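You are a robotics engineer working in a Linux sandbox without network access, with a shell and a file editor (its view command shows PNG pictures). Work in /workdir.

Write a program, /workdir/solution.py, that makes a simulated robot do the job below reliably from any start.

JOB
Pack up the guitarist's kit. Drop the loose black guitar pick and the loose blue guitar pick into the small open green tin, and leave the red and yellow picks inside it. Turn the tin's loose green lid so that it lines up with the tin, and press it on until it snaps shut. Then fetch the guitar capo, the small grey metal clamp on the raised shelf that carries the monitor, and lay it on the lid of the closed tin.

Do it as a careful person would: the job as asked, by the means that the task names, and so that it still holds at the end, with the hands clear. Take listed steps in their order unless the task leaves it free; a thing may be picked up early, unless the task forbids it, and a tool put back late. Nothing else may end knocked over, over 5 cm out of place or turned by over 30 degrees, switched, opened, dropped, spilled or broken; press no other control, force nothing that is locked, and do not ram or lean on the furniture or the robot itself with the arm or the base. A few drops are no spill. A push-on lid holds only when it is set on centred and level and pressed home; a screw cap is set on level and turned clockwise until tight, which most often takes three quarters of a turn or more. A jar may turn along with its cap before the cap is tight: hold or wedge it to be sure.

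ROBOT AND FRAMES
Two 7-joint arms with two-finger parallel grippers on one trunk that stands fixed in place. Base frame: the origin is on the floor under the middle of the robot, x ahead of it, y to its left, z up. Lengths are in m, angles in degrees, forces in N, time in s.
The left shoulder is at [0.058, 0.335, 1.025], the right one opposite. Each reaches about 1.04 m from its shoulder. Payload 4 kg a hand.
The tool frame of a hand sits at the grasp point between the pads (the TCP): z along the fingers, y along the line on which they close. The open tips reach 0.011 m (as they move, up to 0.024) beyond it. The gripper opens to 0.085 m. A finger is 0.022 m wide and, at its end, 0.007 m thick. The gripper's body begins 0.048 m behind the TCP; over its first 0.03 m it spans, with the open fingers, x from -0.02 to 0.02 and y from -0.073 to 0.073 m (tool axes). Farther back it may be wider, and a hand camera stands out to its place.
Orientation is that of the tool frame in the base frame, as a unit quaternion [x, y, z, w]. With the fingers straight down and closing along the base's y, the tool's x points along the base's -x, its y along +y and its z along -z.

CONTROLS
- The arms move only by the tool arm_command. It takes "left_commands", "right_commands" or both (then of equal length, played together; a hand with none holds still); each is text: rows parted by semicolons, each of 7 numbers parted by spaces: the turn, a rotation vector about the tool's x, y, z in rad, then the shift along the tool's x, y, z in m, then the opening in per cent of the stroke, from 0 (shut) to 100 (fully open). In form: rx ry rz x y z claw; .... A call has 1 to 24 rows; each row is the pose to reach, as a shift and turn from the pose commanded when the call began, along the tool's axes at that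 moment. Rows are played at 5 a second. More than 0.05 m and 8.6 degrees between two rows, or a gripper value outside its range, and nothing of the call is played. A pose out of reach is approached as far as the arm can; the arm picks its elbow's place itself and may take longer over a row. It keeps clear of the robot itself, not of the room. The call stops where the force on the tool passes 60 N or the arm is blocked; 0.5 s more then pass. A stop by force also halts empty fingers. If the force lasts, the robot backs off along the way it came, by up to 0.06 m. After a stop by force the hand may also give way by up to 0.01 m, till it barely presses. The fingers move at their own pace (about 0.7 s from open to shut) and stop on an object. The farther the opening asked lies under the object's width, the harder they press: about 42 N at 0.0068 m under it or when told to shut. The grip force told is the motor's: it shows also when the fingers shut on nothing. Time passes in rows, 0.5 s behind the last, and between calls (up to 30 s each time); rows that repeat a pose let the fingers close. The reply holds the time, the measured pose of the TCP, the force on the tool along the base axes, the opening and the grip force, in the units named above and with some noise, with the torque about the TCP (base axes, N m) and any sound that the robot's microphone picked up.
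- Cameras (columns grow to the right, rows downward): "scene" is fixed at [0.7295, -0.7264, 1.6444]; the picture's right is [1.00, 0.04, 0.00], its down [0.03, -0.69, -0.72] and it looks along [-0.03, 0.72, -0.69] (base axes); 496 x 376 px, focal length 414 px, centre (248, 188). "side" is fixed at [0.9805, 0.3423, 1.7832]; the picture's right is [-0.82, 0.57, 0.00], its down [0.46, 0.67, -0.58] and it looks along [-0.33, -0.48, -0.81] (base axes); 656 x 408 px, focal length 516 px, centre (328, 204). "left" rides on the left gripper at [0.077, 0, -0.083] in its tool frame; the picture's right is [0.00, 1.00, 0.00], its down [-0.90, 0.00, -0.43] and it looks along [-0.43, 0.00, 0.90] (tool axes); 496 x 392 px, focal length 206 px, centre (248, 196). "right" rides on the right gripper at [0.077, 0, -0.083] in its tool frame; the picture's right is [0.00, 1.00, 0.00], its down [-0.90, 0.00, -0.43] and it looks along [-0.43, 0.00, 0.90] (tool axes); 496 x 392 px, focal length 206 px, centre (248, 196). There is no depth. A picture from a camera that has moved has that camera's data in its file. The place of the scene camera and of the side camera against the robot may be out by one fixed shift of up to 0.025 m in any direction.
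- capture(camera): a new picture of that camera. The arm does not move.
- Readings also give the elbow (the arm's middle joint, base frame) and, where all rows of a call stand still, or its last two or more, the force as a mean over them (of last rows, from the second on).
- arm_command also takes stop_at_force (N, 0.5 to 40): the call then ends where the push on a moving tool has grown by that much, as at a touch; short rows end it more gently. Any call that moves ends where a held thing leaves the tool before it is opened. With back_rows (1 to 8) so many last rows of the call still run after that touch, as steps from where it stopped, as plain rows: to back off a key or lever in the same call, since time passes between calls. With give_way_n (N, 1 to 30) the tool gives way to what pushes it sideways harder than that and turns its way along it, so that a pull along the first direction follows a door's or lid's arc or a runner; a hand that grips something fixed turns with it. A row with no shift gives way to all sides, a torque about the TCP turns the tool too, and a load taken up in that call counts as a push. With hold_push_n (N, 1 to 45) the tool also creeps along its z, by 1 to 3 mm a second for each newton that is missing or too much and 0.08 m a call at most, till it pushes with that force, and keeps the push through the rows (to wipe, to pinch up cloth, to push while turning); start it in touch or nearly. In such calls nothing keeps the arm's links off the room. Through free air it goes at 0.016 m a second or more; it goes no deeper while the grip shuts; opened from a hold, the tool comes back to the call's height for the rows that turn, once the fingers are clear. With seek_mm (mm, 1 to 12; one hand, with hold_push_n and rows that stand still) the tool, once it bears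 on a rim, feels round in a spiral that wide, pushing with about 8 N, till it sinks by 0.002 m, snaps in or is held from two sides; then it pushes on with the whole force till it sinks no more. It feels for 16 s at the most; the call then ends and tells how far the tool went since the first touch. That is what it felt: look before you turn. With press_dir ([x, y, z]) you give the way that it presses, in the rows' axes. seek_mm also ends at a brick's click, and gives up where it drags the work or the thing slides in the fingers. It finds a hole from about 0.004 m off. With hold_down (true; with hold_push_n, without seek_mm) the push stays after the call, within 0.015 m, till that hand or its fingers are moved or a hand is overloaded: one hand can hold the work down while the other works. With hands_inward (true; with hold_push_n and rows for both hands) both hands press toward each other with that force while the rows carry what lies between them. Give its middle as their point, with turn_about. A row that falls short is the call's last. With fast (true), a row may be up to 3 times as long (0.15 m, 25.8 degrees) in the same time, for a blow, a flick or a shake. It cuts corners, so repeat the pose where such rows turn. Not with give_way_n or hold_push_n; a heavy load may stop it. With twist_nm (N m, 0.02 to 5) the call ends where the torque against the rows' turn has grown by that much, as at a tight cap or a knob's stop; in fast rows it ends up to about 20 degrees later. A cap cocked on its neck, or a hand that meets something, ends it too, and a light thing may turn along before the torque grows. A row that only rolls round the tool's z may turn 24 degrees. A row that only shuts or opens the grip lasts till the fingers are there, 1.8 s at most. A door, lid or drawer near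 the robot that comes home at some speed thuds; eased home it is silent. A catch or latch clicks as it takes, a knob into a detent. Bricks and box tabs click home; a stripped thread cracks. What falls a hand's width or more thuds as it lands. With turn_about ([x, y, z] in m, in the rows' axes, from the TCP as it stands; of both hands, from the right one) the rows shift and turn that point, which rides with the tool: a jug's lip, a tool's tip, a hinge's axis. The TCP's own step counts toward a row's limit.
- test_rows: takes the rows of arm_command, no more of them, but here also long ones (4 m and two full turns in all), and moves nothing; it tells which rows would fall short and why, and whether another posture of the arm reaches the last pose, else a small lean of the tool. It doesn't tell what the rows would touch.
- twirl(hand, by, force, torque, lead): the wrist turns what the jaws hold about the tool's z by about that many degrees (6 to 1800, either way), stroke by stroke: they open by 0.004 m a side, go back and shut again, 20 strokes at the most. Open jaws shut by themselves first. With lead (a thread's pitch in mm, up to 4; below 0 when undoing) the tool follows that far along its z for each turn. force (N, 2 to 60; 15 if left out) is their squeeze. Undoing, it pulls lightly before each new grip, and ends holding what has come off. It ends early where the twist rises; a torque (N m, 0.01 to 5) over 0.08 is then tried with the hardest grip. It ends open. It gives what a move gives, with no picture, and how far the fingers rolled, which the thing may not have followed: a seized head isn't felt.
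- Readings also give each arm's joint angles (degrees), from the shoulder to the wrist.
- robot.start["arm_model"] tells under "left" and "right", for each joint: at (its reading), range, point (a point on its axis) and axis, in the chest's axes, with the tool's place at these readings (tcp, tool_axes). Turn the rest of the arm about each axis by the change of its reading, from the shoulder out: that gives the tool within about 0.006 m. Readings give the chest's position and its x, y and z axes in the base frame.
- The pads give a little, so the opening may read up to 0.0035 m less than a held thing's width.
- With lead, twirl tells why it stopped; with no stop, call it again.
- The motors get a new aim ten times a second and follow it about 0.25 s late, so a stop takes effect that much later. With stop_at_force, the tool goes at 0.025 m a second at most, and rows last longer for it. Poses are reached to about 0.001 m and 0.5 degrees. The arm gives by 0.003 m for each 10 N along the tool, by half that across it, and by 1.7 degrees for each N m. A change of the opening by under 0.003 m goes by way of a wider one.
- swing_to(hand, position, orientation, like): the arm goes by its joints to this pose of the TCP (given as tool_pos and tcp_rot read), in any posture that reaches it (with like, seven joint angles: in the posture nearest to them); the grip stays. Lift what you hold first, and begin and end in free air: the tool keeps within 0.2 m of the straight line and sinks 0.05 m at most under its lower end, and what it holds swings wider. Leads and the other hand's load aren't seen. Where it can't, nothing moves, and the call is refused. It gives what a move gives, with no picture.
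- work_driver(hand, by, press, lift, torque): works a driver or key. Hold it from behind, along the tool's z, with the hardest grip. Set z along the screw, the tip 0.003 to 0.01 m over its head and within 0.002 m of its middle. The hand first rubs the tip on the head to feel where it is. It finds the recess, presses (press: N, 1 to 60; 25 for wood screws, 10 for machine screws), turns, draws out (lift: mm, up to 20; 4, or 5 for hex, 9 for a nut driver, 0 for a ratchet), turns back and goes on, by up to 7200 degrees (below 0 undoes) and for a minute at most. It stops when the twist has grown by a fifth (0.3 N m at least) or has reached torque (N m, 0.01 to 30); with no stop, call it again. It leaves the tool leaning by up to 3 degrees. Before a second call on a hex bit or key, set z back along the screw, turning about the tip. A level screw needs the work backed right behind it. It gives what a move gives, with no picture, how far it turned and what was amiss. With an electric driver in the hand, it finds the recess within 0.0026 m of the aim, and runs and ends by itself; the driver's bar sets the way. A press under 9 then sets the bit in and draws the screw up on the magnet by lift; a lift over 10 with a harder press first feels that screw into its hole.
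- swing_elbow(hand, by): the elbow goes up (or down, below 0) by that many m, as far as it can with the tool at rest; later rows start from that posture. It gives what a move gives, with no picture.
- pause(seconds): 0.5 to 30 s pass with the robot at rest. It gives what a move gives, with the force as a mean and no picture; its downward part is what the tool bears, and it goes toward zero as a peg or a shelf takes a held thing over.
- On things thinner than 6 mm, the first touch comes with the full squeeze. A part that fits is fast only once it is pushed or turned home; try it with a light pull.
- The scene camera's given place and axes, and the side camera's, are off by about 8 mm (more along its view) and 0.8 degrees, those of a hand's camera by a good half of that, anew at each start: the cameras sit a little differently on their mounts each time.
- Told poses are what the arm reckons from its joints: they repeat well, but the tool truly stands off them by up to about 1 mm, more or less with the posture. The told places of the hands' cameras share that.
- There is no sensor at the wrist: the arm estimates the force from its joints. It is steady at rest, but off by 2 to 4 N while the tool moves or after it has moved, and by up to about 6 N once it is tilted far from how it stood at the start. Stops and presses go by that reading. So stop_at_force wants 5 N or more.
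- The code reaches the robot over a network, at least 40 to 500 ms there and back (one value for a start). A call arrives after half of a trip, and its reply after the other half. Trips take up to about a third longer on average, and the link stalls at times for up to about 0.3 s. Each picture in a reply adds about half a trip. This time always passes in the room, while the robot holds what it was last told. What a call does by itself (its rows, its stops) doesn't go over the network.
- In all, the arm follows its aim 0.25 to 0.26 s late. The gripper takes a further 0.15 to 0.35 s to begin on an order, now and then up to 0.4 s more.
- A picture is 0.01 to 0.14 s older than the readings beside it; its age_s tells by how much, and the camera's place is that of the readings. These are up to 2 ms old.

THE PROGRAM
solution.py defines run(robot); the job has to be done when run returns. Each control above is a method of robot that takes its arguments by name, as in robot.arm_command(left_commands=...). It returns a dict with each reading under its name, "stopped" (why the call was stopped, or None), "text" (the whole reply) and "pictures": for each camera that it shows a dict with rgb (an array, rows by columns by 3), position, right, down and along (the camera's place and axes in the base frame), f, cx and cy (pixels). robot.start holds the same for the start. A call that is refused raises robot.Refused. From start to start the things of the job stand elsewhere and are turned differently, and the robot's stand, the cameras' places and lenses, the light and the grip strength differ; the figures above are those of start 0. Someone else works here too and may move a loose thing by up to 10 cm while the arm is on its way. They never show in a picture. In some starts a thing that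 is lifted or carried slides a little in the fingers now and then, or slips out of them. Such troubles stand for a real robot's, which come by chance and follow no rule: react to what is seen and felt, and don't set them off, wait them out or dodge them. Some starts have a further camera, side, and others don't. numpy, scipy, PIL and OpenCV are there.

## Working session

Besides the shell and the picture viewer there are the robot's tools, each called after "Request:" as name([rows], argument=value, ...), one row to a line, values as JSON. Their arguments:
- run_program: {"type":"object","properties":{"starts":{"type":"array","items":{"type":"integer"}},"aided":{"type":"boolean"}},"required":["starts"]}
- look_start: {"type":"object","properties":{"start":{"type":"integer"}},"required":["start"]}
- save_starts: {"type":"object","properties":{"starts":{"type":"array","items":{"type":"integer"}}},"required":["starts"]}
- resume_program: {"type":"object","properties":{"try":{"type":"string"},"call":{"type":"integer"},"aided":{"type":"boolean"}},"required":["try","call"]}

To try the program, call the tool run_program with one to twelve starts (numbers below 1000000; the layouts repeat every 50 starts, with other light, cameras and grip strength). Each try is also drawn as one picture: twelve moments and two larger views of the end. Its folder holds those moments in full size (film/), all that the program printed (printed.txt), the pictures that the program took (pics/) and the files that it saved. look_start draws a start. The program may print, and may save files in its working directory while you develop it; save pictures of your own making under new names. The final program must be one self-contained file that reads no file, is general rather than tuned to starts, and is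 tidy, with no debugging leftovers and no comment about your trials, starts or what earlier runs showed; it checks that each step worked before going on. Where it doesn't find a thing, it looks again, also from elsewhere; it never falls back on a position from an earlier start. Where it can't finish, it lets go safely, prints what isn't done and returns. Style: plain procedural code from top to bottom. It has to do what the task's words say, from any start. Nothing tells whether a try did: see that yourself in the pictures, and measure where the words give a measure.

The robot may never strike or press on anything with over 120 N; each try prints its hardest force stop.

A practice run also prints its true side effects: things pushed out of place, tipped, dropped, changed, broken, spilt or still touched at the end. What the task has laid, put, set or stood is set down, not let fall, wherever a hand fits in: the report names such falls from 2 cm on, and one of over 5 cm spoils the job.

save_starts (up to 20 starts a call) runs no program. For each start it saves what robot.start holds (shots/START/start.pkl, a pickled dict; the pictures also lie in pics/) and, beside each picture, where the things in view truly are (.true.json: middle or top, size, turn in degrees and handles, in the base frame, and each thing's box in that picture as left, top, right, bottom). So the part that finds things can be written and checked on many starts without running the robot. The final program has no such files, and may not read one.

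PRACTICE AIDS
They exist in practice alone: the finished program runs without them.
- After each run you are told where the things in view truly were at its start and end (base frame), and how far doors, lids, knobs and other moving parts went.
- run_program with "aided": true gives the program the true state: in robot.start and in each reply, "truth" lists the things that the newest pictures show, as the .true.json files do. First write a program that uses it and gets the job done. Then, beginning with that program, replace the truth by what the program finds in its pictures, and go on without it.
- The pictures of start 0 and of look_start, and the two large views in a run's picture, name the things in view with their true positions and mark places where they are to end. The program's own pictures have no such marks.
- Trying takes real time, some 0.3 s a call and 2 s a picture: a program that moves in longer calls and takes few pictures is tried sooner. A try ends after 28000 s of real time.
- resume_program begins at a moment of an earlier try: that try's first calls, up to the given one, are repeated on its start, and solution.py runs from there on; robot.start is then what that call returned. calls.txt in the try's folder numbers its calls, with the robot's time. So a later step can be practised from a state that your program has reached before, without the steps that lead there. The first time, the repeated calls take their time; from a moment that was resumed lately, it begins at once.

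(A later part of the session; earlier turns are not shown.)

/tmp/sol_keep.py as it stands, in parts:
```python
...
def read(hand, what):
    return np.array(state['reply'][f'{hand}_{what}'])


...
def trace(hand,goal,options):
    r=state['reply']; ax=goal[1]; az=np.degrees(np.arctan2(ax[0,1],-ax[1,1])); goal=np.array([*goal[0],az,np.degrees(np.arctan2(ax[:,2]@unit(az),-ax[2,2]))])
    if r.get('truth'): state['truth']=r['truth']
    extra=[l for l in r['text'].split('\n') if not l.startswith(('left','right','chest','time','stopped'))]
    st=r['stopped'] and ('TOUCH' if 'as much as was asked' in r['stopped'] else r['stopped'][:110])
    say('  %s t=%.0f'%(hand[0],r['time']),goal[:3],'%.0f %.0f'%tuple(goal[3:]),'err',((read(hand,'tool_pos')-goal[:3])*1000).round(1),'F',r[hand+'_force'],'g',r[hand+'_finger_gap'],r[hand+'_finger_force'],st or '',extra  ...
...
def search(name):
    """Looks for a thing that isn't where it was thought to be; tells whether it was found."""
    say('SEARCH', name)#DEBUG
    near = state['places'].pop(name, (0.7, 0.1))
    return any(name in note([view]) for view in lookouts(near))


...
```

```bash
cd /workdir && cat tr.sh; cat sm.py; cat tj.sh; ./sm.py '056*'; cat runs/056_start128/trace.txt | ./tr.sh | tail -40 | cut -c1-220
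```

```text
#!/bin/sh
sed 's/np.float64//g; s/{.stop_at_force.: \([0-9]*\)}/s\1/; s/; the commanded pose is now the measured one//; s/err \[[^]]*\]//; s/stopped in row/row/' | cut -c1-${1:-170}
#!/usr/bin/env python3
# short summary of traces
import sys,glob,re
for d in sorted(glob.glob('/workdir/runs/%s'%sys.argv[1]),key=lambda d:(d.split('/')[-1][:3],int(d.split('start')[-1]))):
    try: L=open(d+'/trace.txt').read().split('\n')
    except Exception as e: print(d,e); continue
    t=[re.search(r't=(\d+)',l) for l in L]; t=[int(m.group(1)) for m in t if m]
    ev=[]
    for l in L:
        w=l.split()
        if not w: continue
        if w[0]=='PINCH': ev.append('p'+w[1][:3]+('+' if w[-1]=='True' else '-'))
        elif w[0]=='CARRIED': ev.append('c'+('+' if w[-1]=='True' else '-'))
        elif w[0]=='SEARCH': ev.append('S:'+w[1] if not(w[1]=='capo' and w[2]=='None') else 'Sh')
        elif w[0]=='LID': ev.append('L' if w[1] not in('False','None') else 'L0')
        elif w[0]=='SEAT': ev.append('s')
        elif w[0]=='SNAP': ev.append('snap'+('+' if w[-1]=='True' else '-'))
        elif w[0]=='CAPO': ev.append('C')
        elif w[0]=='LAID': ev.append('laid'+('+' if w[-1]=='True' else '-'))
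        elif w[0]=='NUDGE': ev.append('N')
    print(d.split('/')[-1],'t=%d'%t[-1],'looks',sum(l.startswith('LOOK') for l in L),' '.join(ev),'|',open(d+'/printed.txt').read().strip().split('\n')[-1][:100])
#!/bin/sh
grep "^  $2 t=" runs/$1/trace.txt | sed 's/ err.* J / /' | awk -v n=${3:-1} 'NR%n==0'
056_start110 t=211 looks 25 pbla+ c+ pblu+ c+ L snap+ S:capo C laid- S:capo C laid+ | Done.
056_start119 t=192 looks 23 pbla+ c+ pblu- pblu+ c+ L snap+ S:capo C laid+ | Done.
056_start126 t=220 looks 24 pbla+ c+ pblu- pblu- pblu+ c+ L snap+ S:capo C C laid+ | Done.
056_start128 t=316 looks 33 pbla+ c- S:black S:black S:black S:black S:black S:black pbla+ c+ pblu+ c+ L | Not done: lid pressed on, capo on the lid
056_start150 t=205 looks 20 pbla+ c- pblu+ c+ L snap+ S:capo C laid+ | Done.
056_start151 t=477 looks 45 pbla- pbla- pbla- pbla- pbla- pbla+ c- pbla+ c- pbla- pbla- S:black pbla- pbla- pbla- pbla- pbla- pbla- pbla- pbla- pbla+ c+ pblu- pblu+ c+ L snap+ S:capo C laid+ | Done.
056_start175 t=297 looks 25 pbla+ c- pbla+ c+ pblu- pblu+ c- L snap+ S:capo C laid+ | Done.
056_start206 t=214 looks 22 pbla+ c+ pblu- pblu- pblu+ c+ L snap+ S:capo C laid+ | Done.
056_start210 t=185 looks 22 pbla- pbla+ c+ pblu+ c+ L snap+ S:capo C laid+ | Done.
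056_start222 t=192 looks 20 pbla+ c+ pblu+ c+ L snap+ S:capo C laid+ | Done.
056_start224 t=282 looks 27 pbla- pbla- pbla+ c+ pblu- pblu- pblu- pblu+ c+ L snap+ S:capo C laid+ | Done.
056_start229 t=215 looks 23 pbla+ c+ pblu+ c- pblu+ c- L snap+ S:capo C laid+ | Done.
LID ('left', (0.0), (16.5625), 12)
  l t=281 [ 0.6881 -0.0266  0.89  ] 17 12  F [0.4, -1.1, -0.4] g 0.0852 0.0    J [55, 74, 92, 50, 100, -87, -175]
ASTRAY
  l t=282 [ 0.6881 -0.0266  0.8719] 17 12  F [0.8, -1.4, -0.5] g 0.0852 0.1    J [55, 78, 101, 50, 92, -92, -176]
ASTRAY
LOOK 30 left inspect
   saw tin [ 0.6875 -0.0265  0.84   16.5625] off [ 0.5 -1.5] z 0.0 turn -0.4 tilt 0
  l t=285 [0.6324 0.2009 0.89  ] 0 12  F [0.7, -1.4, -0.7] g 0.0852 0.0    J [52, 76, 103, 86, 96, -94, -144]
  l t=286 [0.6324 0.2009 0.8749] 0 12  F [0.5, -1.2, -0.7] g 0.0852 0.0    J [52, 77, 102, 86, 96, -93, -143]
LOOK 31 left inspect
   saw lid [ 0.6306  0.2004  0.828  -0.1562] off [0.6 0.4] z 1.0 turn -0.2 tilt 0
  l t=288 [0.6287 0.2002 0.8549] -0 12  F [0.5, -0.3, -0.9] g 0.0784 0.0   s8 J [52, 79, 101, 89, 94, -92, -142]
  l t=290 [0.6287 0.2002 0.8399] -0 12  F [2.1, 0.5, -1.0] g 0.0784 0.1   s5 J [53, 80, 100, 89, 93, -91, -142]
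  l t=292 [0.6287 0.2002 0.8399] -0 12  F [2.1, 0.2, -0.7] g 0.066 34.4    J [53, 80, 100, 89, 93, -91, -142]
  l t=293 [0.6287 0.2002 0.8739] -0 12  F [1.4, 0.2, -0.5] g 0.066 34.7    J [52, 77, 102, 88, 95, -93, -143]
  l t=295 [ 0.5909 -0.0552  0.8739] 17 12  F [0.6, 0.2, -1.3] g 0.066 34.3    J [64, 80, 106, 76, 95, -96, -175]
ASTRAY
  l t=296 [ 0.5909 -0.0552  0.8739] 17 12  F [0.6, -0.5, -1.2] g 0.066 34.6    J [64, 80, 106, 77, 95, -96, -175]
ASTRAY
  l t=297 [ 0.5909 -0.0552  0.8739] 17 12  F [0.5, -0.5, -1.2] g 0.066 34.3    J [65, 80, 106, 77, 95, -96, -176]
ASTRAY
  l t=298 [ 0.5909 -0.0552  0.8739] 17 12  F [0.7, -0.4, -1.2] g 0.066 33.8    J [65, 80, 106, 77, 95, -96, -176]
ASTRAY
LOOK 32 left bring_lid
   saw lid [0.605  0.0426 0.8607 9.4435] off [ 0.  -0.4] z -1.3 turn -0.6 tilt 0
  l t=300 [ 0.6809 -0.0232  0.8704] 17 12  F [0.6, 0.0, -0.8] g 0.066 33.8    J [65, 81, 107, 77, 94, -96, -175]
ASTRAY
  l t=301 [ 0.6809 -0.0232  0.8704] 17 12  F [0.9, -0.5, -0.6] g 0.066 34.5    J [65, 81, 106, 76, 94, -96, -175]
ASTRAY
  l t=302 [ 0.6809 -0.0232  0.8704] 17 12  F [0.8, -0.7, -0.6] g 0.066 34.9    J [65, 81, 106, 76, 94, -96, -175]
ASTRAY
  l t=303 [ 0.6809 -0.0232  0.8704] 17 12  F [0.6, -0.5, -0.7] g 0.066 34.6    J [65, 81, 106, 76, 94, -96, -175]
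ASTRAY
  l t=304 [0.6   0.07  0.873] 9 12  F [0.6, 0.0, -0.1] g 0.066 34.6    J [64, 81, 106, 81, 95, -96, -170]
  l t=308 [0.6  0.07 0.82] 9 12  F [1.1, 0.7, -0.5] g 0.066 34.2 TOUCH  s5 J [65, 84, 104, 83, 93, -93, -169]
  l t=310 [0.6001 0.07   0.8394] 9 12  F [1.3, 0.7, -0.8] g 0.0819 0.0    J [65, 84, 104, 83, 93, -93, -169]
  l t=311 [0.6001 0.07   0.89  ] 9 12  F [0.6, -0.7, -1.7] g 0.0819 0.1    J [64, 79, 107, 80, 96, -97, -170]
  l t=312 [0.6001 0.07   0.9   ] 9 12  F [0.2, -0.6, -1.5] g 0.0819 0.0    J [64, 78, 107, 79, 97, -97, -171]
  l t=316 [0.4  0.46 1.1 ] 0 15  F [-0.3, -0.9, 0.0] g 0.0819 0.0    J [47, 37, 122, 102, 135, -95, -105]
UNWIND left None [-17.5  -3.1   8.7 101.6  -6.4  68.   27.8]
```

```bash
cd /workdir && cat dbg.py t19.py t36.py e14.py; grep -v '^  [lr] t=' runs/056_start151/trace.txt | cut -c1-160 | head -120
```

```text
exec(open('/workdir/solution.py').read().replace("open('trace.txt','w')","open('/dev/null','w')"))
from PIL import Image
import glob
state.update(cover='lid',places={},keyboard=[],loose=[],no_capo=[]); state['lid_handled']=False
def load(run):
    L=pickle.load(open(glob.glob('/workdir/runs/%s/log.pkl'%run.split('/')[-1])[0],'rb'))
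    for hand in ('left','right'):
        S=[e for e in L if e['tag']=='survey' and e['hand']==hand][:3]
        M=[e['mount'] for e in L if e['hand']==hand and e.get('mount') is not None]
        if not S: continue
        own=[make_view(e['pic'],e['pose'],e['gap']) for e in S]
        m=M[0] if M else fit_mount(own); c=fit_cast([corrected(v,m,0) for v in own])
        for e in L:
            if e['hand']==hand: e['mount']=m; e['cast']=c
    return L
def view_of(e): return corrected(make_view(e['pic'],e['pose'],e['gap']),e['mount'],e['cast'] if e.get('cast') is not None else 0)
def tplace(e,name):
    return [np.array([*t['centre'][:2],t['foot_top_z'][1],t['yaw']-90]) for t in e['truth'] if t['name']==name]
def draw(e,v,items,k=2):
    im=cv2.resize(e['pic']['rgb'],None,fx=k,fy=k,interpolation=cv2.INTER_CUBIC).copy()
    for outline,place,col in items:
        for a,b in to_pixels(v,outline,np.array(place)[None])[0]: cv2.line(im,tuple(((a+.5)*k).astype(int)),tuple(((b+.5)*k).astype(int)),col,1)
    return im
exec(open('/workdir/dbg.py').read())
import sys
L=load(sys.argv[1])
ims=[L[int(i)]['pic']['rgb'] for i in sys.argv[2:]]
while len(ims)%3: ims.append(ims[0]*0)
im=np.vstack([np.hstack(ims[i:i+3]) for i in range(0,len(ims),3)])
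im=(255*(im/255.)**0.7).astype(np.uint8)
Image.fromarray(im).save('v/a.png')
exec(open('/workdir/dbg.py').read())
import sys
L=load(sys.argv[1]); name=sys.argv[2]
outline=pick_outline()
for i in map(int,sys.argv[3:]):
    e=L[i]; view=view_of(e); exp=e['places'][name]
    place, steps = fit_outline(view, outline, 0, any_contrast, exp, (0.004, 0.004, 0, 12), (0.001, 0.001, 1, 4))
    inside, around_ = (colours_at(view, np.multiply.outer(scales, outline), place) for scales in ((0.2, 0.45, 0.7), (1.5, 1.7)))
    colour, ground = np.median(inside, axis=0), np.median(around_, axis=0)
    un = np.percentile(any_contrast(inside - colour), 80) , np.median(any_contrast(around_ - ground))
    t=min([t for t in e['truth'] if t['name']=='guitar pick'],key=lambda t:apart(t['centre'],exp))
    print(i,((place[:2]-t['centre'][:2])*1000).round(1),round(wrap(place[3]-t['yaw']+90),1),'frac',np.mean(any_contrast(steps)>0.7).round(2),'p15',np.nanpercentile(any_contrast(steps), 15).round(2),'un',np.round(un,2),colour,ground,[ (round(float(q),2),n) for q,n,p in find_picks(view,DESK+PICK_HEIGHT,around(exp,0.03),0)])

def run(robot):
    state.update(robot=robot, reply=robot.start, places={}, keyboard=[], loose=[], cover='closed tin', lid_handled=False, snapped=False, turned=0, no_capo=[])
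    for hand in SHOULDER:
        state[hand] = {'gap': FULL_GAP, 'parked': False}
        adopt(hand, *tool_pose(hand))
    rng=np.random.default_rng(int(robot.start['time']*10)); real=globals()['bring_capo']; count=[0]
    def bad(hand,flip,lean):
        arm=state[hand]; count[0]+=1
        if count[0]>3: return real(hand,flip,lean)
        if arm['pos'][2]>SHELF and not carry(hand,np.array([0.85,*arm['pos'][1:]]),0,lean,holds_capo): return False
        if not carry(hand,at_height(arm['pos'],max(0.9,arm['pos'][2])),None,lean,holds_capo): return False
        for _ in range(100):
            p=np.array([rng.uniform(0.72,0.86),rng.uniform(-0.38,-0.05),rng.uniform(0.93,1.0)]); az=rng.uniform(-25,25); ln=float(np.clip(lean+rng.uniform(-30,25),15,70))
            if hand=='left': p[1]+=0.25
            if reachable(hand,p,az,ln): break
        if not carry(hand,p,az,ln,holds_capo): return False
        say('DROP',p,az,ln-lean)
        move(hand,p+[-0.06,rng.uniform(-0.04,0.04),0],gap=FULL_GAP,step=0.025)
        return False
    globals()['bring_capo']=bad
    import re
    src=open('solution.py').read() if False else None
    try:
        survey()
        for k in range(1):
            r=lay_capo(); print('laid',r,count[0])
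            if r: break
    finally: dump()
LOOK 0 left survey
LOOK 1 left survey
LOOK 2 left survey
MOUNT left [ 0.0037 -0.0053 -0.0027  0.025 ] [0.     0.1048 0.0503]
LOOK 3 right survey
LOOK 4 right survey
LOOK 5 right survey
MOUNT right [ 0.0037  0.0003 -0.0035  0.    ] [ 0.     -0.0098 -0.0222]
   saw tin [ 0.5616  0.0433  0.84   64.375 ] off [2.6 0.3] z 0.0 turn -0.6 tilt 0
   saw lid [0.6332 0.1973 0.828  0.1562] off [ 3.2 -2.7] z 1.0 turn 0.2 tilt 0
   saw black [   0.6228   -0.0093    0.8212 -173.5   ] off [ 1.8 -0.3] z 0.2 turn -1.5 tilt 0
   saw blue [  0.76     0.1448   0.8212 -75.875 ] off [ 3.  -3.2] z 0.2 turn 0.1 tilt 0
KEYBOARD [(array([ 0.757 , -0.3255,  0.829 ,  0.    ]), (np.float64(0.11999999999999567), 0.44))]
LOOK 6 right pinch
   saw tin [ 0.5572  0.0448  0.84   64.5312] off [-1.8  1.8] z 0.0 turn -0.5 tilt 0
   saw black [   0.6194   -0.0081    0.8212 -172.25  ] off [-1.6  0.9] z 0.2 turn -0.2 tilt 0
   saw blue [  0.757    0.1492   0.8212 -77.5   ] off [-0.   1.2] z 0.2 turn -1.5 tilt 0
PINCH black ('right', 0, -90, 17) False
UNWIND right None [-14.   -3.2  11.9 101.6  -6.   68.2  27.5]
LOOK 7 left pinch
   saw black [   0.6259   -0.0116    0.8212 -173.5   ] off [-1.1 -2.6] z 0.2 turn -0.5 tilt 0
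PINCH black ('left', 0, 90, 17) False
LOOK 8 left pinch
   saw black [   0.6239   -0.0111    0.8212 -175.    ] off [-1.1 -3.1] z 0.2 turn 0.0 tilt 0
PINCH black ('left', 0, 90, 17) False
LOOK 9 right pinch
   saw tin [ 0.5571  0.0445  0.84   64.5312] off [-1.9  1.5] z 0.0 turn -0.5 tilt 0
   saw black [   0.6213   -0.006     0.8212 -179.125 ] off [-1.7  1. ] z 0.2 turn -0.1 tilt 0
   saw blue [  0.7564   0.1483   0.8212 -79.25  ] off [-0.6  0.3] z 0.2 turn -3.2 tilt 0
PINCH black ('right', 0, -90, 17) False
LOOK 10 right pinch
   saw black [  0.6345  -0.0056   0.8212 180.25  ] off [0.5 0.4] z 0.2 turn -0.8 tilt 0
LOOK 11 right pinch
   saw black [  0.6346  -0.0055   0.8212 180.875 ] off [0.6 0.5] z 0.2 turn -0.1 tilt 0
PINCH black ('right', 2, -90, 17) False
LOOK 12 right pinch
   saw tin [ 0.5573  0.0449  0.84   64.6875] off [-1.7  1.9] z 0.0 turn -0.3 tilt 0
   saw black [  0.6312   0.0033   0.8212 176.    ] off [-1.8  1.3] z 0.2 turn 1.0 tilt 0
   saw blue [  0.7573   0.149    0.8212 -78.    ] off [0.3 1. ] z 0.2 turn -2.0 tilt 0
LOOK 13 right pinch
   saw tin [ 0.5573  0.0445  0.84   65.1562] off [-1.7  1.5] z 0.0 turn 0.2 tilt 0
   saw black [  0.6313   0.0033   0.8212 174.75  ] off [-1.7  1.3] z 0.2 turn -0.2 tilt 0
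PINCH black ('right', 0, -90, 17) True
CARRIED black False
LOOK 14 right stow_pick
   saw tin [ 0.5596  0.043   0.84   64.5312] off [0.6 0. ] z 0.0 turn -0.5 tilt 0
   saw lid [ 0.6314  0.202   0.828  -0.3125] off [1.4 2. ] z 1.0 turn -0.3 tilt 0
   saw black [   0.6302    0.0024    0.8212 -185.5   ] off [0.2 0.4] z 0.2 turn -0.5 tilt 0
LOOK 15 right pinch
   saw tin [ 0.5575  0.0445  0.84   64.8438] off [-1.5  1.5] z 0.0 turn -0.2 tilt 0
   saw black [  0.6287   0.0029   0.8212 174.625 ] off [-1.3  0.9] z 0.2 turn -0.4 tilt 0
PINCH black ('right', 0, -90, 17) True
CARRIED black False
LOOK 16 right stow_pick
   saw tin [ 0.5595  0.0428  0.84   64.375 ] off [ 0.5 -0.2] z 0.0 turn -0.6 tilt 0
   saw lid [ 0.6313  0.202   0.828  -0.3125] off [1.3 2. ] z 1.0 turn -0.3 tilt 0
   saw black [  0.5996   0.0205   0.8212 155.5   ] off [0.6 0.5] z 0.2 turn 0.5 tilt 0
LOOK 17 left pinch
   saw black [  0.5996   0.0173   0.8212 156.    ] off [ 0.6 -2.7] z 0.2 turn 1.0 tilt 0
PINCH black ('left', 1, 90, 17) False
LOOK 18 left pinch
   saw black [  0.5982   0.0177   0.8212 157.    ] off [ 0.2 -2.3] z 0.2 turn 1.0 tilt 0
PINCH black ('left', 1, 90, 17) False
LOOK 19 left pinch
SEARCH black
LOOK 20 right lookouts
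   saw tin [ 0.5612  0.0433  0.84   64.2188] off [3.2 0.3] z 0.0 turn -0.8 tilt 0
   saw lid [0.6341 0.2021 0.828  0.    ] off [4.1 2.1] z 1.0 turn 0.0 tilt 0
   saw black [  0.5989   0.02     0.8212 157.5   ] off [ 2.9 -0. ] z 0.2 turn 0.5 tilt 0
LOOK 21 right pinch
   saw black [  0.5971   0.0185   0.8212 158.125 ] off [ 1.1 -1.5] z 0.2 turn 1.1 tilt 0
PINCH black ('right', 1, 90, 17) False
LOOK 22 right pinch
   saw black [  0.5972   0.0187   0.8212 156.25  ] off [ 1.2 -2.3] z 0.2 turn 0.2 tilt 0
PINCH black ('right', 1, 90, 17) False
LOOK 23 right pinch
   saw black [  0.5968   0.0177   0.8212 156.875 ] off [ 0.8 -2.3] z 0.2 turn -0.1 tilt 0
PINCH black ('right', 1, 90, 17) False
LOOK 24 left pinch
   saw black [  0.6013   0.021    0.8212 158.25  ] off [ 0.3 -2. ] z 0.2 turn -0.8 tilt 0
PINCH black ('left', 1, 90, 17) False
LOOK 25 left pinch
   saw black [   0.6       0.0215    0.8212 -198.375 ] off [ 1.  -2.5] z 0.2 turn 1.6 tilt 0
PINCH black ('left', 1, 90, 17) False
LOOK 26 left pinch
   saw black [  0.5999   0.0214   0.8212 159.625 ] off [ 0.9 -2.6] z 0.2 turn 0.6 tilt 0
PINCH black ('left', 1, 90, 17) False
LOOK 27 right pinch
   saw black [   0.6023    0.0252    0.8212 -196.5   ] off [ 1.3 -1.8] z 0.2 turn 0.5 tilt 0
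PINCH black ('right', 1, 90, 17) False
LOOK 28 right pinch
   saw black [  0.601    0.0245   0.8212 165.25  ] off [ 1.  -1.5] z 0.2 turn 0.2 tilt 0
PINCH black ('right', 1, 90, 17) False
LOOK 29 right pinch
   saw black [  0.6008   0.0248   0.8212 164.    ] off [ 0.8 -1.2] z 0.2 turn -1.0 tilt 0
PINCH black ('right', 1, 90, 17) True
LOOK 30 right bring_to_tin
   saw tin [ 0.5583  0.0431  0.84   63.7812] off [0.3 0.1] z 0.0 turn -0.2 tilt 0
CARRIED black True
LOOK 31 right stow_pick
   saw tin [ 0.5588  0.0437  0.84   64.0625] off [0.8 0.7] z 0.0 turn 0.1 tilt 0
   saw lid [ 0.6313  0.2022  0.828  -0.1562] off [1.3 2.2] z 1.0 turn -0.2 tilt 0
INTIN [(0.5, 'black')]
LOOK 32 left pinch
   saw blue [  0.7589   0.1471   0.8212 -76.125 ] off [ 1.9 -0.9] z 0.2 turn -0.1 tilt 0
PINCH blue ('left', 0, 90, 17) False
LOOK 33 left pinch
   saw blue [  0.7592   0.1476   0.8212 -74.75  ] off [ 1.2 -0.4] z 0.2 turn -0.8 tilt 0
PINCH blue ('left', 0, 90, 17) True
LOOK 34 left bring_to_tin
   saw lid [0.6303 0.1972 0.828  0.1562] off [ 0.3 -2.8] z 1.0 turn 0.2 tilt 0
   saw tin [ 0.5581  0.0423  0.84   64.8125] off [ 0.1 -0.7] z 0.0 turn 0.8 tilt 0
CARRIED blue True
LOOK 35 left stow_pick
   saw tin [ 0.5587  0.0421  0.84   64.375 ] off [ 0.7 -0.9] z 0.0 turn 0.4 tilt 0
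   saw lid [0.6296 0.1962 0.828  0.4688] off [-0.4 -3.8] z 1.0 turn 0.5 tilt 0
INTIN []
LOOK 36 right lookouts
   saw tin [ 0.5608  0.0433  0.84   64.2188] off [2.8 0.3] z 0.0 turn 0.2 tilt 0
   saw lid [0.6341 0.2022 0.828  0.    ] off [4.1 2.2] z 1.0 turn 0.0 tilt 0
```

```bash
cd /workdir && cat > t37.py <<'EOF'
import glob,re,numpy as np,collections
rows=[]
for d in sorted(glob.glob('runs/0[2-5][0-9]_start*')):
    n=int(d[5:8])
    if n not in (18,19,20,21,23,24,49,56): continue
    try: L=open(d+'/trace.txt').read().split('\n')
    except: continue
    mount={}; last={}
    for l in L:
        m=re.match(r'MOUNT (\w+) \[([^\]]*)\]',l)
        if m: mount[m.group(1)]=np.array(m.group(2).split(),float)
        m=re.match(r'\s+saw (black|blue) \[([^\]]*)\] off \[([^\]]*)\]',l)
        if m: last[m.group(1)]=(np.array(m.group(2).split(),float),np.array(m.group(3).split(),float))
        m=re.match(r"PINCH (\w+) \('(\w+)', (\d), (-?\d+), (\d+)\) (\w+)",l)
        if m and m.group(1) in last:
            p,off=last[m.group(1)]; az=np.radians(p[3]+(0,66.3,-66.3)[int(m.group(3))]+int(m.group(4)))
            al=off@[np.cos(az),np.sin(az)]; ac=off@[-np.sin(az),np.cos(az)]
            rows.append((d,m.group(2),int(m.group(3)),int(m.group(5)),al,ac,m.group(6)=='True',*mount[m.group(2)]))
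print(len(rows))
A=np.array([r[2:] for r in rows],float)
for way in (0,1):
  for lo,hi in ((-9,-1.5),(-1.5,-1),(-1,-.5),(-.5,0),(0,.5),(.5,1),(1,1.5),(1.5,2),(2,9)):
    s=(A[:,2]>=lo)&(A[:,2]<hi)&((A[:,0]>0)==way)
    print('way',way,lo,hi,s.sum(),A[s,4].mean().round(2) if s.any() else '')
for ln in (17,23,29,35,42,49):
    s=A[:,1]==ln; print(ln,s.sum(),A[s,4].mean().round(2) if s.any() else '', A[s,2].mean().round(2) if s.any() else '')
G=collections.defaultdict(list)
for r in rows: G[r[:2]].append(r[4:])
B=np.array([np.mean(v,0) for v in G.values()])
print('along mean',B[:,0].mean(),B[:,0].std())
for i,n in ((3,'x'),(4,'y'),(5,'z')): print(n,(B[:,i].mean()*1000).round(2),(B[:,i].std()*1000).round(2),np.corrcoef(B[:,0],B[:,i])[0,1].round(2),np.corrcoef(B[:,1],B[:,i])[0,1].round(2))
X=np.column_stack([np.ones(len(B)),B[:,3]*1000,B[:,5]*1000]); c=np.linalg.lstsq(X,B[:,0],rcond=None)[0]; print(c,(B[:,0]-X@c).std())
EOF
python3 t37.py
```

```text
211
way 0 -9 -1.5 1 0.0
way 0 -1.5 -1 3 0.33
way 0 -1 -0.5 13 0.46
way 0 -0.5 0 21 0.76
way 0 0 0.5 32 0.66
way 0 0.5 1 46 0.76
way 0 1 1.5 27 0.67
way 0 1.5 2 19 0.53
way 0 2 9 9 0.44
way 1 -9 -1.5 0 
way 1 -1.5 -1 2 0.0
way 1 -1 -0.5 4 0.0
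way 1 -0.5 0 4 0.5
way 1 0 0.5 9 0.22
way 1 0.5 1 8 0.25
way 1 1 1.5 1 1.0
way 1 1.5 2 6 0.0
way 1 2 9 6 0.0
17 127 0.59 0.95
23 33 0.58 0.45
29 15 0.47 0.53
35 14 0.43 -0.0
42 11 0.64 -0.04
49 11 0.36 -0.19
along mean 0.6214089782251145 0.7490048395851194
x 0.85 3.46 -0.11 0.12
y -0.31 2.7 -0.08 0.01
z -0.39 4.36 0.09 0.03
[ 0.64086429 -0.01844804  0.00975331] 0.7437165995271141
```

```bash
cd /workdir && cat >> t37.py <<'EOF'
for r in rows:
    if r[2]>0: print(r[0][5:],r[1:4],round(r[4],1),round(r[5],1),r[6])
EOF
python3 t37.py | tail -41; ls e*.py; ls runs | sed 's/_start.*//' | uniq -c | tr '\n' ' '
```

```text
[ 0.64086429 -0.01844804  0.00975331] 0.7437165995271141
021_start62 ('left', 2, 29) 0.8 1.9 False
021_start62 ('left', 2, 29) 0.5 1.6 False
021_start62 ('right', 2, 35) 0.1 -1.6 False
021_start63 ('right', 1, 49) 0.7 0.1 True
024_start73 ('right', 2, 17) 1.0 0.2 False
024_start73 ('left', 1, 23) 0.1 0.3 False
024_start73 ('right', 1, 17) -0.6 -0.2 False
024_start73 ('right', 2, 17) 0.4 0.5 False
024_start73 ('right', 1, 17) -0.3 -0.2 False
024_start73 ('left', 1, 23) 0.2 0.2 False
024_start74 ('right', 2, 35) 0.7 -0.8 False
024_start74 ('right', 1, 35) 0.2 -0.1 False
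024_start74 ('left', 1, 35) -0.5 0.5 False
024_start74 ('left', 1, 35) -0.2 0.4 True
024_start74 ('left', 2, 17) 0.5 -0.1 True
049_start102 ('left', 1, 23) 1.8 -1.3 False
049_start102 ('right', 2, 17) -1.5 0.2 False
049_start102 ('right', 1, 17) -1.0 1.0 False
049_start102 ('right', 2, 17) -0.7 0.1 False
049_start103 ('right', 1, 29) -0.0 0.1 False
049_start103 ('right', 1, 29) 0.8 0.5 True
056_start151 ('right', 2, 17) 0.8 0.2 False
056_start151 ('left', 1, 17) 2.4 -1.4 False
056_start151 ('left', 1, 17) 1.8 -1.4 False
056_start151 ('right', 1, 17) 1.8 -0.3 False
056_start151 ('right', 1, 17) 2.5 -0.7 False
056_start151 ('right', 1, 17) 2.2 -1.0 False
056_start151 ('left', 1, 17) 1.6 -1.2 False
056_start151 ('left', 1, 17) 2.4 -1.2 False
056_start151 ('left', 1, 17) 2.5 -1.2 False
056_start151 ('right', 1, 17) 2.2 -0.5 False
056_start151 ('right', 1, 17) 1.7 -0.6 False
056_start151 ('right', 1, 17) 1.4 -0.4 True
056_start224 ('right', 2, 29) 1.5 1.2 False
056_start224 ('right', 1, 35) -0.6 0.5 False
056_start224 ('left', 1, 35) -0.1 0.1 True
056_start224 ('left', 1, 17) 0.2 0.4 False
056_start224 ('left', 2, 17) 0.6 -0.1 False
056_start224 ('left', 1, 17) 0.6 -0.3 False
056_start224 ('left', 2, 17) 0.4 0.1 True
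e1.py
e10.py
e11.py
e13.py
e14.py
e15.py
e16.py
e17.py
e18.py
e2.py
e3.py
e4.py
e5.py
e6.py
e7.py
e8.py
e9.py
ev.py
      1 003       1 004       1 005       1 006       1 007       1 008       1 009       2 010       1 011       8 012       4 013       1 014       1 015       8 016       2 017       6 018       1 019       8 020      10 021       6 022       1 023      12 024       1 025       1 026       1 027       1 028       1 029       1 030       1 031       1 032       1 033       1 034       1 035       1 036       1 037       1 038       1 039       1 040       1 041       1 042       1 043       1 044       1 045       1 046       1 047       1 048      12 049       1 055      12 056 
```

```bash
cd /workdir && cat > t38.py <<'EOF'
import glob,re,numpy as np
for d in sorted(glob.glob('runs/0[2-5][0-9]_start*')):
    n=int(d[5:8])
    if n not in (21,23,24,49,56): continue
    try: L=open(d+'/trace.txt').read().split('\n')
    except: continue
    for i,l in enumerate(L):
        m=re.match(r"PINCH (\w+) \('(\w+)', (\d), (-?\d+), (\d+)\) (\w+)",l)
        if m and m.group(3) in __import__('sys').argv[1]:
            g=[re.search(r'F \[.*, (.*)\] g (\S+) (\S+)',L[i-k]).groups() for k in (2,1)]
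            print(d[5:],m.group(2)[0],m.group(3),m.group(5),' | '.join(' '.join(x) for x in g),m.group(6))
EOF
python3 t38.py 12 | head -42; echo; python3 t38.py 0 | tail -50
```

```text
021_start62 l 2 29 3.0 0.0185 0.2 | -0.2 0.0185 0.0 False
021_start62 l 2 29 2.0 0.0195 0.7 | -1.6 0.0195 0.1 False
021_start62 r 2 35 2.4 0.0189 0.1 | 0.0 0.0189 0.0 False
021_start63 r 1 49 1.6 0.0208 3.6 | -0.4 0.0208 3.7 True
024_start73 r 2 17 4.1 0.0224 0.1 | 2.1 0.0196 0.3 False
024_start73 l 1 23 2.4 0.02 1.3 | -2.3 0.0192 0.0 False
024_start73 r 1 17 5.0 0.02 1.8 | 0.6 0.0196 0.0 False
024_start73 r 2 17 4.1 0.0204 2.2 | 0.7 0.0192 0.1 False
024_start73 r 1 17 5.7 0.0175 1.7 | 2.2 0.022 0.0 False
024_start73 l 1 23 2.8 0.02 2.1 | 0.5 0.0192 0.0 False
024_start74 r 2 35 3.9 0.0207 2.6 | 0.2 0.019 0.0 False
024_start74 r 1 35 3.6 0.0207 2.2 | -0.6 0.019 0.0 False
024_start74 l 1 35 1.3 0.0204 0.3 | -2.6 0.0204 0.0 False
024_start74 l 1 35 1.0 0.0204 1.6 | -3.6 0.0204 1.0 True
024_start74 l 2 17 1.1 0.0204 2.5 | -2.9 0.0204 3.0 True
049_start102 l 1 23 5.0 0.0201 1.9 | -0.3 0.019 0.1 False
049_start102 r 2 17 2.2 0.0204 0.0 | -1.5 0.0204 0.0 False
049_start102 r 1 17 2.6 0.0197 1.2 | -1.2 0.019 0.1 False
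049_start102 r 2 17 2.9 0.0197 0.1 | -2.3 0.019 0.0 False
049_start103 r 1 29 2.1 0.0204 1.6 | -1.2 0.0192 0.1 False
049_start103 r 1 29 2.0 0.0204 3.5 | -2.4 0.0204 3.6 True
056_start151 r 2 17 0.3 0.0191 0.1 | -3.4 0.0194 0.1 False
056_start151 l 1 17 3.7 0.0205 2.1 | -1.0 0.0191 0.1 False
056_start151 l 1 17 2.6 0.0202 0.9 | -1.9 0.0191 0.0 False
056_start151 r 1 17 2.8 0.0205 2.5 | -2.1 0.0191 0.0 False
056_start151 r 1 17 1.9 0.0202 1.5 | -1.9 0.0191 0.1 False
056_start151 r 1 17 -1.1 0.0194 0.0 | -2.6 0.0194 0.1 False
056_start151 l 1 17 1.2 0.0202 1.8 | -2.4 0.0191 0.0 False
056_start151 l 1 17 2.3 0.0205 1.9 | -1.6 0.0194 0.0 False
056_start151 l 1 17 1.1 0.0086 0.0 | -2.2 0.0191 0.1 False
056_start151 r 1 17 1.1 0.0205 1.1 | -3.5 0.0194 0.0 False
056_start151 r 1 17 1.7 0.0205 1.8 | -3.0 0.0194 0.0 False
056_start151 r 1 17 1.7 0.0209 4.8 | -1.7 0.0209 4.5 True
056_start224 r 2 29 3.5 0.0203 2.8 | 0.5 0.0192 0.0 False
056_start224 r 1 35 1.7 0.0187 0.4 | 1.8 0.0187 0.0 False
056_start224 l 1 35 3.1 0.0203 1.7 | -2.4 0.0203 2.0 True
056_start224 l 1 17 -0.7 0.0187 0.1 | -2.0 0.0192 0.0 False
056_start224 l 2 17 2.7 0.0203 2.9 | -1.2 0.0192 0.1 False
056_start224 l 1 17 2.1 0.0203 0.4 | -1.2 0.02 0.0 False
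056_start224 l 2 17 1.4 0.0208 3.5 | -1.8 0.0203 3.2 True

049_start109 l 0 17 4.1 0.0253 1.4 | -0.1 0.0253 1.4 True
049_start109 l 0 23 5.3 0.0248 1.5 | 0.5 0.0239 0.1 False
049_start109 l 0 23 5.1 0.0253 1.6 | 0.5 0.0253 2.1 True
049_start110 r 0 23 5.8 0.025 1.8 | -0.4 0.025 1.7 True
049_start110 r 0 23 4.4 0.0246 3.0 | -0.9 0.0246 2.5 True
049_start111 r 0 23 2.9 0.0248 1.4 | -0.8 0.0248 1.4 True
049_start111 l 0 17 4.6 0.0239 28.7 | 0.2 0.0245 0.1 False
049_start111 r 0 35 2.3 0.0245 1.8 | -1.1 0.0236 0.0 False
049_start111 r 0 49 2.8 0.0245 0.3 | -0.5 0.0245 0.1 False
049_start111 l 0 35 2.9 0.0252 4.2 | -1.7 0.0252 3.8 True
049_start112 l 0 17 1.3 0.0248 1.3 | -1.2 0.0248 1.8 True
049_start112 r 0 23 3.8 0.0253 2.3 | 0.1 0.0253 1.6 True
056_start110 r 0 23 5.9 0.025 2.6 | -0.3 0.0254 2.0 True
056_start110 r 0 23 4.2 0.025 3.7 | 0.3 0.025 3.3 True
056_start119 r 0 17 5.0 0.0253 2.2 | 0.3 0.0253 1.9 True
056_start119 l 0 17 19.9 0.0224 33.2 | 1.2 0.0243 0.1 False
056_start119 l 0 17 2.0 0.0248 4.2 | -0.8 0.0248 4.0 True
056_start126 r 0 17 2.4 0.0252 2.2 | -0.9 0.0252 2.3 True
056_start126 l 0 42 1.0 0.0144 0.1 | 0.8 0.0239 0.1 False
056_start126 l 0 35 3.8 0.0239 0.2 | -1.0 0.0239 0.1 False
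056_start126 l 0 35 3.6 0.0252 3.6 | -0.9 0.0252 2.7 True
056_start128 r 0 17 3.4 0.0252 1.9 | -1.3 0.0252 1.6 True
056_start128 l 0 49 2.8 0.0252 2.7 | 1.6 0.0252 4.5 True
056_start128 l 0 17 3.1 0.0248 2.6 | -0.7 0.0248 2.8 True
056_start150 r 0 17 1.4 0.0252 1.8 | -2.1 0.0252 2.1 True
056_start150 r 0 17 3.1 0.0248 2.7 | -0.2 0.0248 3.8 True
056_start151 r 0 17 3.8 0.0266 0.1 | -0.1 0.0241 0.0 False
056_start151 l 0 17 3.8 0.0245 1.8 | -1.7 0.023 0.0 False
056_start151 l 0 17 1.5 0.0274 0.0 | -1.6 0.0245 0.1 False
056_start151 r 0 17 -0.8 0.0245 0.4 | -2.0 0.0245 0.0 False
056_start151 r 0 17 2.6 0.0248 1.2 | -1.1 0.0248 0.7 True
056_start151 r 0 17 2.7 0.0252 0.7 | -1.2 0.0252 0.9 True
056_start151 l 0 17 3.4 0.0238 0.0 | -1.4 0.0238 0.0 False
056_start151 l 0 17 1.3 0.0248 2.3 | -0.6 0.0248 2.4 True
056_start175 l 0 29 2.8 0.0248 22.9 | 1.1 0.0239 0.8 True
056_start175 l 0 29 1.9 0.0248 1.6 | -1.0 0.0248 0.8 True
056_start175 r 0 17 2.0 0.0245 0.1 | -0.2 0.0245 0.1 False
056_start175 r 0 17 4.0 0.0248 3.1 | 1.0 0.0248 3.2 True
056_start206 r 0 17 2.7 0.0277 3.5 | -0.7 0.0248 2.5 True
056_start206 l 0 49 5.1 0.0244 0.3 | 2.5 0.0244 0.0 False
056_start206 l 0 49 6.0 0.0244 1.5 | 1.3 0.0238 0.0 False
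056_start206 l 0 42 4.3 0.0251 0.6 | 1.9 0.0251 1.2 True
056_start210 r 0 23 1.5 0.0236 0.4 | 1.1 0.0236 0.0 False
056_start210 r 0 23 3.4 0.0252 2.7 | -0.4 0.0252 2.6 True
056_start210 r 0 23 5.3 0.0252 2.3 | -1.4 0.0252 2.2 True
056_start222 r 0 17 3.2 0.0248 2.6 | 0.4 0.0248 3.3 True
056_start222 r 0 17 3.1 0.0248 1.0 | 1.3 0.0248 1.2 True
056_start229 r 0 17 4.2 0.0241 19.2 | 0.0 0.0252 2.0 True
056_start229 l 0 29 5.6 0.0241 19.1 | 5.2 0.0245 1.8 True
056_start229 l 0 29 2.4 0.0248 1.0 | 0.4 0.0248 0.6 True
```

```bash
cd /workdir && cat >> t37.py <<'EOF'
print()
for lns in ((17,),(23,29),(35,42,49)):
  for lo,hi in ((-9,-.5),(-.5,0.1),(0.1,.6),(.6,1.1),(1.1,1.6),(1.6,9)):
    s=(A[:,2]>=lo)&(A[:,2]<hi)&(A[:,0]==0)&np.isin(A[:,1],lns)
    print(lns,lo,hi,s.sum(),A[s,4].mean().round(2) if s.any() else '')
EOF
python3 t37.py | tail -18
```

```text
(17,) -9 -0.5 6 0.67
(17,) -0.5 0.1 10 0.9
(17,) 0.1 0.6 16 0.69
(17,) 0.6 1.1 31 0.81
(17,) 1.1 1.6 19 0.58
(17,) 1.6 9 21 0.57
(23, 29) -9 -0.5 1 1.0
(23, 29) -0.5 0.1 10 0.7
(23, 29) 0.1 0.6 14 0.43
(23, 29) 0.6 1.1 10 0.9
(23, 29) 1.1 1.6 4 0.5
(23, 29) 1.6 9 1 0.0
(35, 42, 49) -9 -0.5 10 0.2
(35, 42, 49) -0.5 0.1 7 0.71
(35, 42, 49) 0.1 0.6 5 0.8
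(35, 42, 49) 0.6 1.1 4 0.5
(35, 42, 49) 1.1 1.6 1 1.0
(35, 42, 49) 1.6 9 1 0.0
```

```bash
cd /workdir && cat > t39.py <<'EOF'
import glob,re,numpy as np
for d in sorted(glob.glob('runs/0[45][0-9]_start*')):
    n=int(d[5:8])
    if n not in (49,56): continue
    L=open(d+'/trace.txt').read().split('\n')
    J=np.array([[int(x) for x in re.search(r'J \[(.*)\]',l).group(1).split(',')] for l in L if ' J [' in l])
    print(d[5:],len(J),'max135',abs(J[:,[0,2,4]]).max(0),'j6min',J[:,5].min(),'j7',J[:,6].min(),J[:,6].max(),'n>70',(abs(J[:,[0,2,4]]).max(1)>70).sum(),'j6<0',(J[:,5]<0).sum(),'astray',sum(l=='ASTRAY' for l in L))
EOF
python3 t39.py; grep -n '^  l t=\|PINCH\|UNW' runs/056_start128/trace.txt | sed 's/ err.* J / /' | sed -n '8,70p' | cut -c1-110
```

```text
049_start100 77 max135 [75 66 39] j6min -42 j7 -75 90 n>70 2 j6<0 8 astray 1
049_start101 149 max135 [86 59 40] j6min 2 j7 -77 89 n>70 1 j6<0 0 astray 2
049_start102 153 max135 [80 63 41] j6min -46 j7 -76 88 n>70 7 j6<0 11 astray 1
049_start103 116 max135 [44 50 32] j6min -44 j7 -70 49 n>70 0 j6<0 8 astray 1
049_start105 85 max135 [76 68 51] j6min -38 j7 -71 63 n>70 1 j6<0 8 astray 1
049_start106 78 max135 [103 105 156] j6min -90 j7 -69 175 n>70 31 j6<0 26 astray 0
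049_start107 74 max135 [48 33 32] j6min -46 j7 -69 59 n>70 0 j6<0 8 astray 1
049_start108 77 max135 [84 54 32] j6min -33 j7 -70 38 n>70 1 j6<0 10 astray 1
049_start109 83 max135 [65 68 31] j6min -52 j7 -68 73 n>70 0 j6<0 8 astray 1
049_start110 157 max135 [93 70 51] j6min 10 j7 -71 96 n>70 6 j6<0 0 astray 1
049_start111 102 max135 [101  66  56] j6min -29 j7 -94 129 n>70 8 j6<0 15 astray 1
049_start112 75 max135 [65 35 45] j6min -47 j7 -79 53 n>70 0 j6<0 8 astray 0
056_start110 83 max135 [43 33 34] j6min 2 j7 -71 34 n>70 0 j6<0 0 astray 0
056_start119 79 max135 [ 92 114 139] j6min -83 j7 -65 157 n>70 1 j6<0 9 astray 0
056_start126 86 max135 [55 51 31] j6min -32 j7 -69 37 n>70 0 j6<0 8 astray 0
056_start128 117 max135 [ 74 122 135] j6min -97 j7 -176 58 n>70 44 j6<0 64 astray 10
056_start150 76 max135 [104 140  32] j6min -47 j7 -70 89 n>70 1 j6<0 8 astray 1
056_start151 227 max135 [65 66 42] j6min -52 j7 -92 102 n>70 0 j6<0 8 astray 1
056_start175 103 max135 [88 57 40] j6min -42 j7 -76 60 n>70 1 j6<0 8 astray 1
056_start206 89 max135 [100 109 149] j6min -92 j7 -69 168 n>70 45 j6<0 37 astray 1
056_start210 79 max135 [86 55 49] j6min -39 j7 -76 35 n>70 1 j6<0 8 astray 0
056_start222 69 max135 [55 39 30] j6min -46 j7 -67 33 n>70 0 j6<0 8 astray 0
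056_start224 119 max135 [60 69 44] j6min -44 j7 -71 56 n>70 0 j6<0 8 astray 1
056_start229 82 max135 [78 48 32] j6min -36 j7 -69 34 n>70 1 j6<0 8 astray 0
72:  l t=108 [ 0.6155 -0.0165  0.89  ] 16 42 [60, 46, 20, 85, 40, 38, -94]
73:  l t=110 [ 0.6155 -0.0165  0.8746] 16 42 [60, 47, 21, 86, 40, 35, -95]
76:  l t=115 [ 0.6155 -0.0165  0.8566] 16 42 [61, 49, 22, 87, 41, 33, -97]
77:  l t=116 [ 0.6155 -0.0165  0.8566] 16 42 [61, 49, 22, 87, 41, 33, -97]
78:  l t=118 [ 0.6155 -0.0165  0.8566] 16 42 [61, 49, 22, 87, 41, 33, -97]
80:  l t=119 [ 0.6155 -0.0165  0.9   ] 16 42 [60, 45, 20, 85, 39, 38, -92]
81:  l t=124 [0.4  0.46 1.1 ] 0 15 [6, -4, 30, 102, -4, 68, 26]
104:  l t=154 [ 0.6155 -0.0163  0.89  ] 15 42 [62, 46, 24, 87, 36, 35, -91]
105:  l t=155 [ 0.6155 -0.0163  0.8746] 15 42 [62, 47, 24, 87, 37, 33, -92]
108:  l t=161 [ 0.6155 -0.0163  0.8566] 15 42 [63, 49, 25, 88, 37, 31, -94]
109:  l t=163 [ 0.6155 -0.0163  0.8566] 15 42 [63, 49, 25, 88, 37, 31, -94]
110:  l t=165 [ 0.6155 -0.0163  0.8566] 15 42 [63, 49, 25, 88, 37, 31, -94]
112:  l t=166 [ 0.6155 -0.0163  0.9   ] 15 42 [62, 45, 23, 86, 36, 36, -89]
113:  l t=170 [0.4  0.46 1.1 ] 0 15 [10, -5, 34, 102, -4, 68, 26]
136:  l t=200 [ 0.6131 -0.0176  0.89  ] 16 49 [73, 51, 38, 90, 34, 30, -96]
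137:  l t=201 [ 0.6131 -0.0176  0.8735] 16 49 [74, 53, 38, 90, 35, 28, -98]
141:  l t=206 [ 0.613  -0.0154  0.8585] 15 49 [74, 54, 39, 91, 35, 26, -99]
142:  l t=208 [ 0.613  -0.0154  0.8345] 15 49 [74, 56, 40, 91, 34, 24, -100]
143:  l t=210 [ 0.612  -0.0164  0.8419] 15 49 [74, 56, 40, 91, 35, 24, -100]
144:  l t=211 [ 0.612  -0.0164  0.8519] 15 49 [74, 56, 40, 91, 34, 24, -100]
145:PINCH black ('left', 0, 90, 49) True
146:  l t=212 [ 0.6123 -0.0169  0.866 ] 15 49 [74, 54, 39, 91, 34, 26, -98]
147:  l t=214 [ 0.6778 -0.0158  0.876 ] -30 49 [59, 52, 48, 102, 58, -32, -79]
149:  l t=219 [0.6255 0.0137 0.876 ] -30 49 [64, 49, 53, 114, 50, -38, -70]
152:  l t=224 [ 0.6777 -0.0174  0.876 ] -30 49 [58, 52, 48, 101, 58, -32, -79]
154:  l t=229 [0.6255 0.0123 0.876 ] -30 49 [63, 49, 53, 114, 50, -38, -70]
157:  l t=234 [ 0.6771 -0.0178  0.876 ] -30 49 [58, 51, 48, 101, 58, -32, -79]
160:  l t=238 [ 0.6775 -0.0162  0.876 ] -30 49 [58, 51, 48, 102, 58, -32, -79]
161:  l t=241 [ 0.6775 -0.0162  0.855 ] -30 49 [58, 54, 48, 102, 53, -33, -76]
163:  l t=242 [ 0.6775 -0.0162  0.855 ] -30 49 [58, 54, 48, 102, 53, -33, -76]
164:  l t=244 [ 0.6775 -0.0162  0.895 ] -30 49 [58, 49, 47, 101, 62, -30, -81]
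165:  l t=245 [ 0.6775 -0.0162  0.895 ] -30 49 [58, 49, 47, 101, 62, -30, -81]
169:  l t=252 [ 0.5785 -0.0943  0.89  ] -16 17 [72, 60, 68, 71, 124, -65, -173]
170:  l t=254 [ 0.5785 -0.0943  0.8754] -16 17 [72, 61, 68, 72, 123, -64, -172]
174:  l t=256 [ 0.579  -0.0946  0.8604] -15 17 [72, 62, 67, 72, 122, -63, -173]
175:  l t=259 [ 0.579  -0.0946  0.8364] -15 17 [72, 63, 66, 73, 121, -61, -172]
176:  l t=260 [ 0.5785 -0.0938  0.8438] -15 17 [72, 63, 67, 73, 121, -61, -172]
177:  l t=262 [ 0.5785 -0.0938  0.8538] -15 17 [72, 62, 67, 72, 122, -62, -173]
178:PINCH blue ('left', 0, 90, 17) True
179:  l t=263 [ 0.5785 -0.0938  0.8758] -15 17 [72, 61, 68, 71, 123, -64, -174]
180:  l t=265 [ 0.6903 -0.0239  0.878 ] -30 17 [51, 62, 61, 57, 121, -69, -152]
183:  l t=269 [ 0.691  -0.0242  0.878 ] -30 17 [51, 62, 61, 57, 121, -69, -152]
184:  l t=271 [ 0.691  -0.0242  0.857 ] -30 17 [52, 64, 60, 59, 120, -66, -151]
186:  l t=273 [ 0.691  -0.0242  0.857 ] -30 17 [52, 64, 60, 59, 120, -66, -151]
187:  l t=274 [ 0.691  -0.0242  0.895 ] -30 17 [51, 62, 62, 56, 122, -70, -153]
188:  l t=276 [ 0.691  -0.0242  0.895 ] -30 17 [51, 62, 62, 56, 122, -70, -153]
193:  l t=281 [ 0.6881 -0.0266  0.89  ] 17 12 [55, 74, 92, 50, 100, -87, -175]
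195:  l t=282 [ 0.6881 -0.0266  0.8719] 17 12 [55, 78, 101, 50, 92, -92, -176]
199:  l t=285 [0.6324 0.2009 0.89  ] 0 12 [52, 76, 103, 86, 96, -94, -144]
200:  l t=286 [0.6324 0.2009 0.8749] 0 12 [52, 77, 102, 86, 96, -93, -143]
203:  l t=288 [0.6287 0.2002 0.8549] -0 12 [52, 79, 101, 89, 94, -92, -142]
204:  l t=290 [0.6287 0.2002 0.8399] -0 12 [53, 80, 100, 89, 93, -91, -142]
205:  l t=292 [0.6287 0.2002 0.8399] -0 12 [53, 80, 100, 89, 93, -91, -142]
206:  l t=293 [0.6287 0.2002 0.8739] -0 12 [52, 77, 102, 88, 95, -93, -143]
207:  l t=295 [ 0.5909 -0.0552  0.8739] 17 12 [64, 80, 106, 76, 95, -96, -175]
209:  l t=296 [ 0.5909 -0.0552  0.8739] 17 12 [64, 80, 106, 77, 95, -96, -175]
211:  l t=297 [ 0.5909 -0.0552  0.8739] 17 12 [65, 80, 106, 77, 95, -96, -176]
213:  l t=298 [ 0.5909 -0.0552  0.8739] 17 12 [65, 80, 106, 77, 95, -96, -176]
217:  l t=300 [ 0.6809 -0.0232  0.8704] 17 12 [65, 81, 107, 77, 94, -96, -175]
219:  l t=301 [ 0.6809 -0.0232  0.8704] 17 12 [65, 81, 106, 76, 94, -96, -175]
221:  l t=302 [ 0.6809 -0.0232  0.8704] 17 12 [65, 81, 106, 76, 94, -96, -175]
223:  l t=303 [ 0.6809 -0.0232  0.8704] 17 12 [65, 81, 106, 76, 94, -96, -175]
225:  l t=304 [0.6   0.07  0.873] 9 12 [64, 81, 106, 81, 95, -96, -170]
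```

```bash
cd /workdir && for r in 049_start100 049_start101 049_start110 056_start150 056_start151 056_start224; do grep -B2 -A1 ASTRAY runs/$r/trace.txt | sed 's/ F .* J / /' | cut -c1-130; echo; done
```

```text
  l t=147 [0.5468 0.0819 0.8659] -86 12 err [ 1.3 -0.7  1.2] [22, 38, 3, 88, -17, 50, 76]
  l t=149 [0.5481 0.0812 0.9171] -86 12 err [ -1.    0.7 -16. ] [22, 36, 3, 84, -16, 56, 75]
ASTRAY
SNAP True

  l t=204 [0.5614 0.0281 0.871 ] -117 13 err [ 2.3 -0.9 -0.2] [8, 51, -35, 70, 15, 64, 79]
  l t=205 [0.5637 0.0272 0.9208] -117 13 err [ -3.    1.9 -26. ] [8, 51, -35, 66, 14, 70, 79]
ASTRAY
SNAP False
--
  r t=293 [0.5682 0.0364 0.8691] 64 12 err [ 1.5  1.6 -2.3] [20, 48, -26, 74, 17, 52, 19]
  r t=294 [0.5697 0.038  0.9168] 64 12 err [ -0.7  -0.8 -17.3] [19, 46, -27, 70, 16, 57, 20]
ASTRAY
SNAP True

  l t=143 [0.5643 0.0178 0.8658] 7 12 err [ 2.1 -1.   0.1] [36, 42, 1, 81, 10, 48, -49]
  l t=144 [0.5664 0.0168 0.9159] 7 13 err [ -1.1   1.  -17.9] [37, 40, 1, 78, 10, 54, -48]
ASTRAY
SNAP True

  l t=153 [0.549  0.0828 0.8688] -87 12 err [ 0.7 -0.5 -2.3] [23, 38, 3, 88, -17, 50, 77]
  l t=155 [0.5497 0.0823 0.9165] -87 12 err [ -0.6   0.2 -14.7] [22, 36, 3, 84, -16, 57, 75]
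ASTRAY
SNAP True

  l t=432 [0.5563 0.0316 0.8658] -115 12 err [ 1.7 -2.3  1.2] [20, 46, -9, 73, -6, 61, 92]
  l t=433 [0.558  0.0293 0.917 ] -115 12 err [ -1.    1.7 -16.3] [20, 44, -10, 69, -6, 67, 91]
ASTRAY
SNAP True

  r t=237 [ 0.702  -0.0167  0.8662] 83 17 err [1.5 1.5 1.3] [8, 64, -40, 44, 22, 69, 52]
  r t=239 [ 0.7035 -0.0152  0.9175] 83 18 err [ -1.1  -0.6 -20. ] [9, 64, -39, 38, 21, 75, 53]
ASTRAY
SNAP True
```

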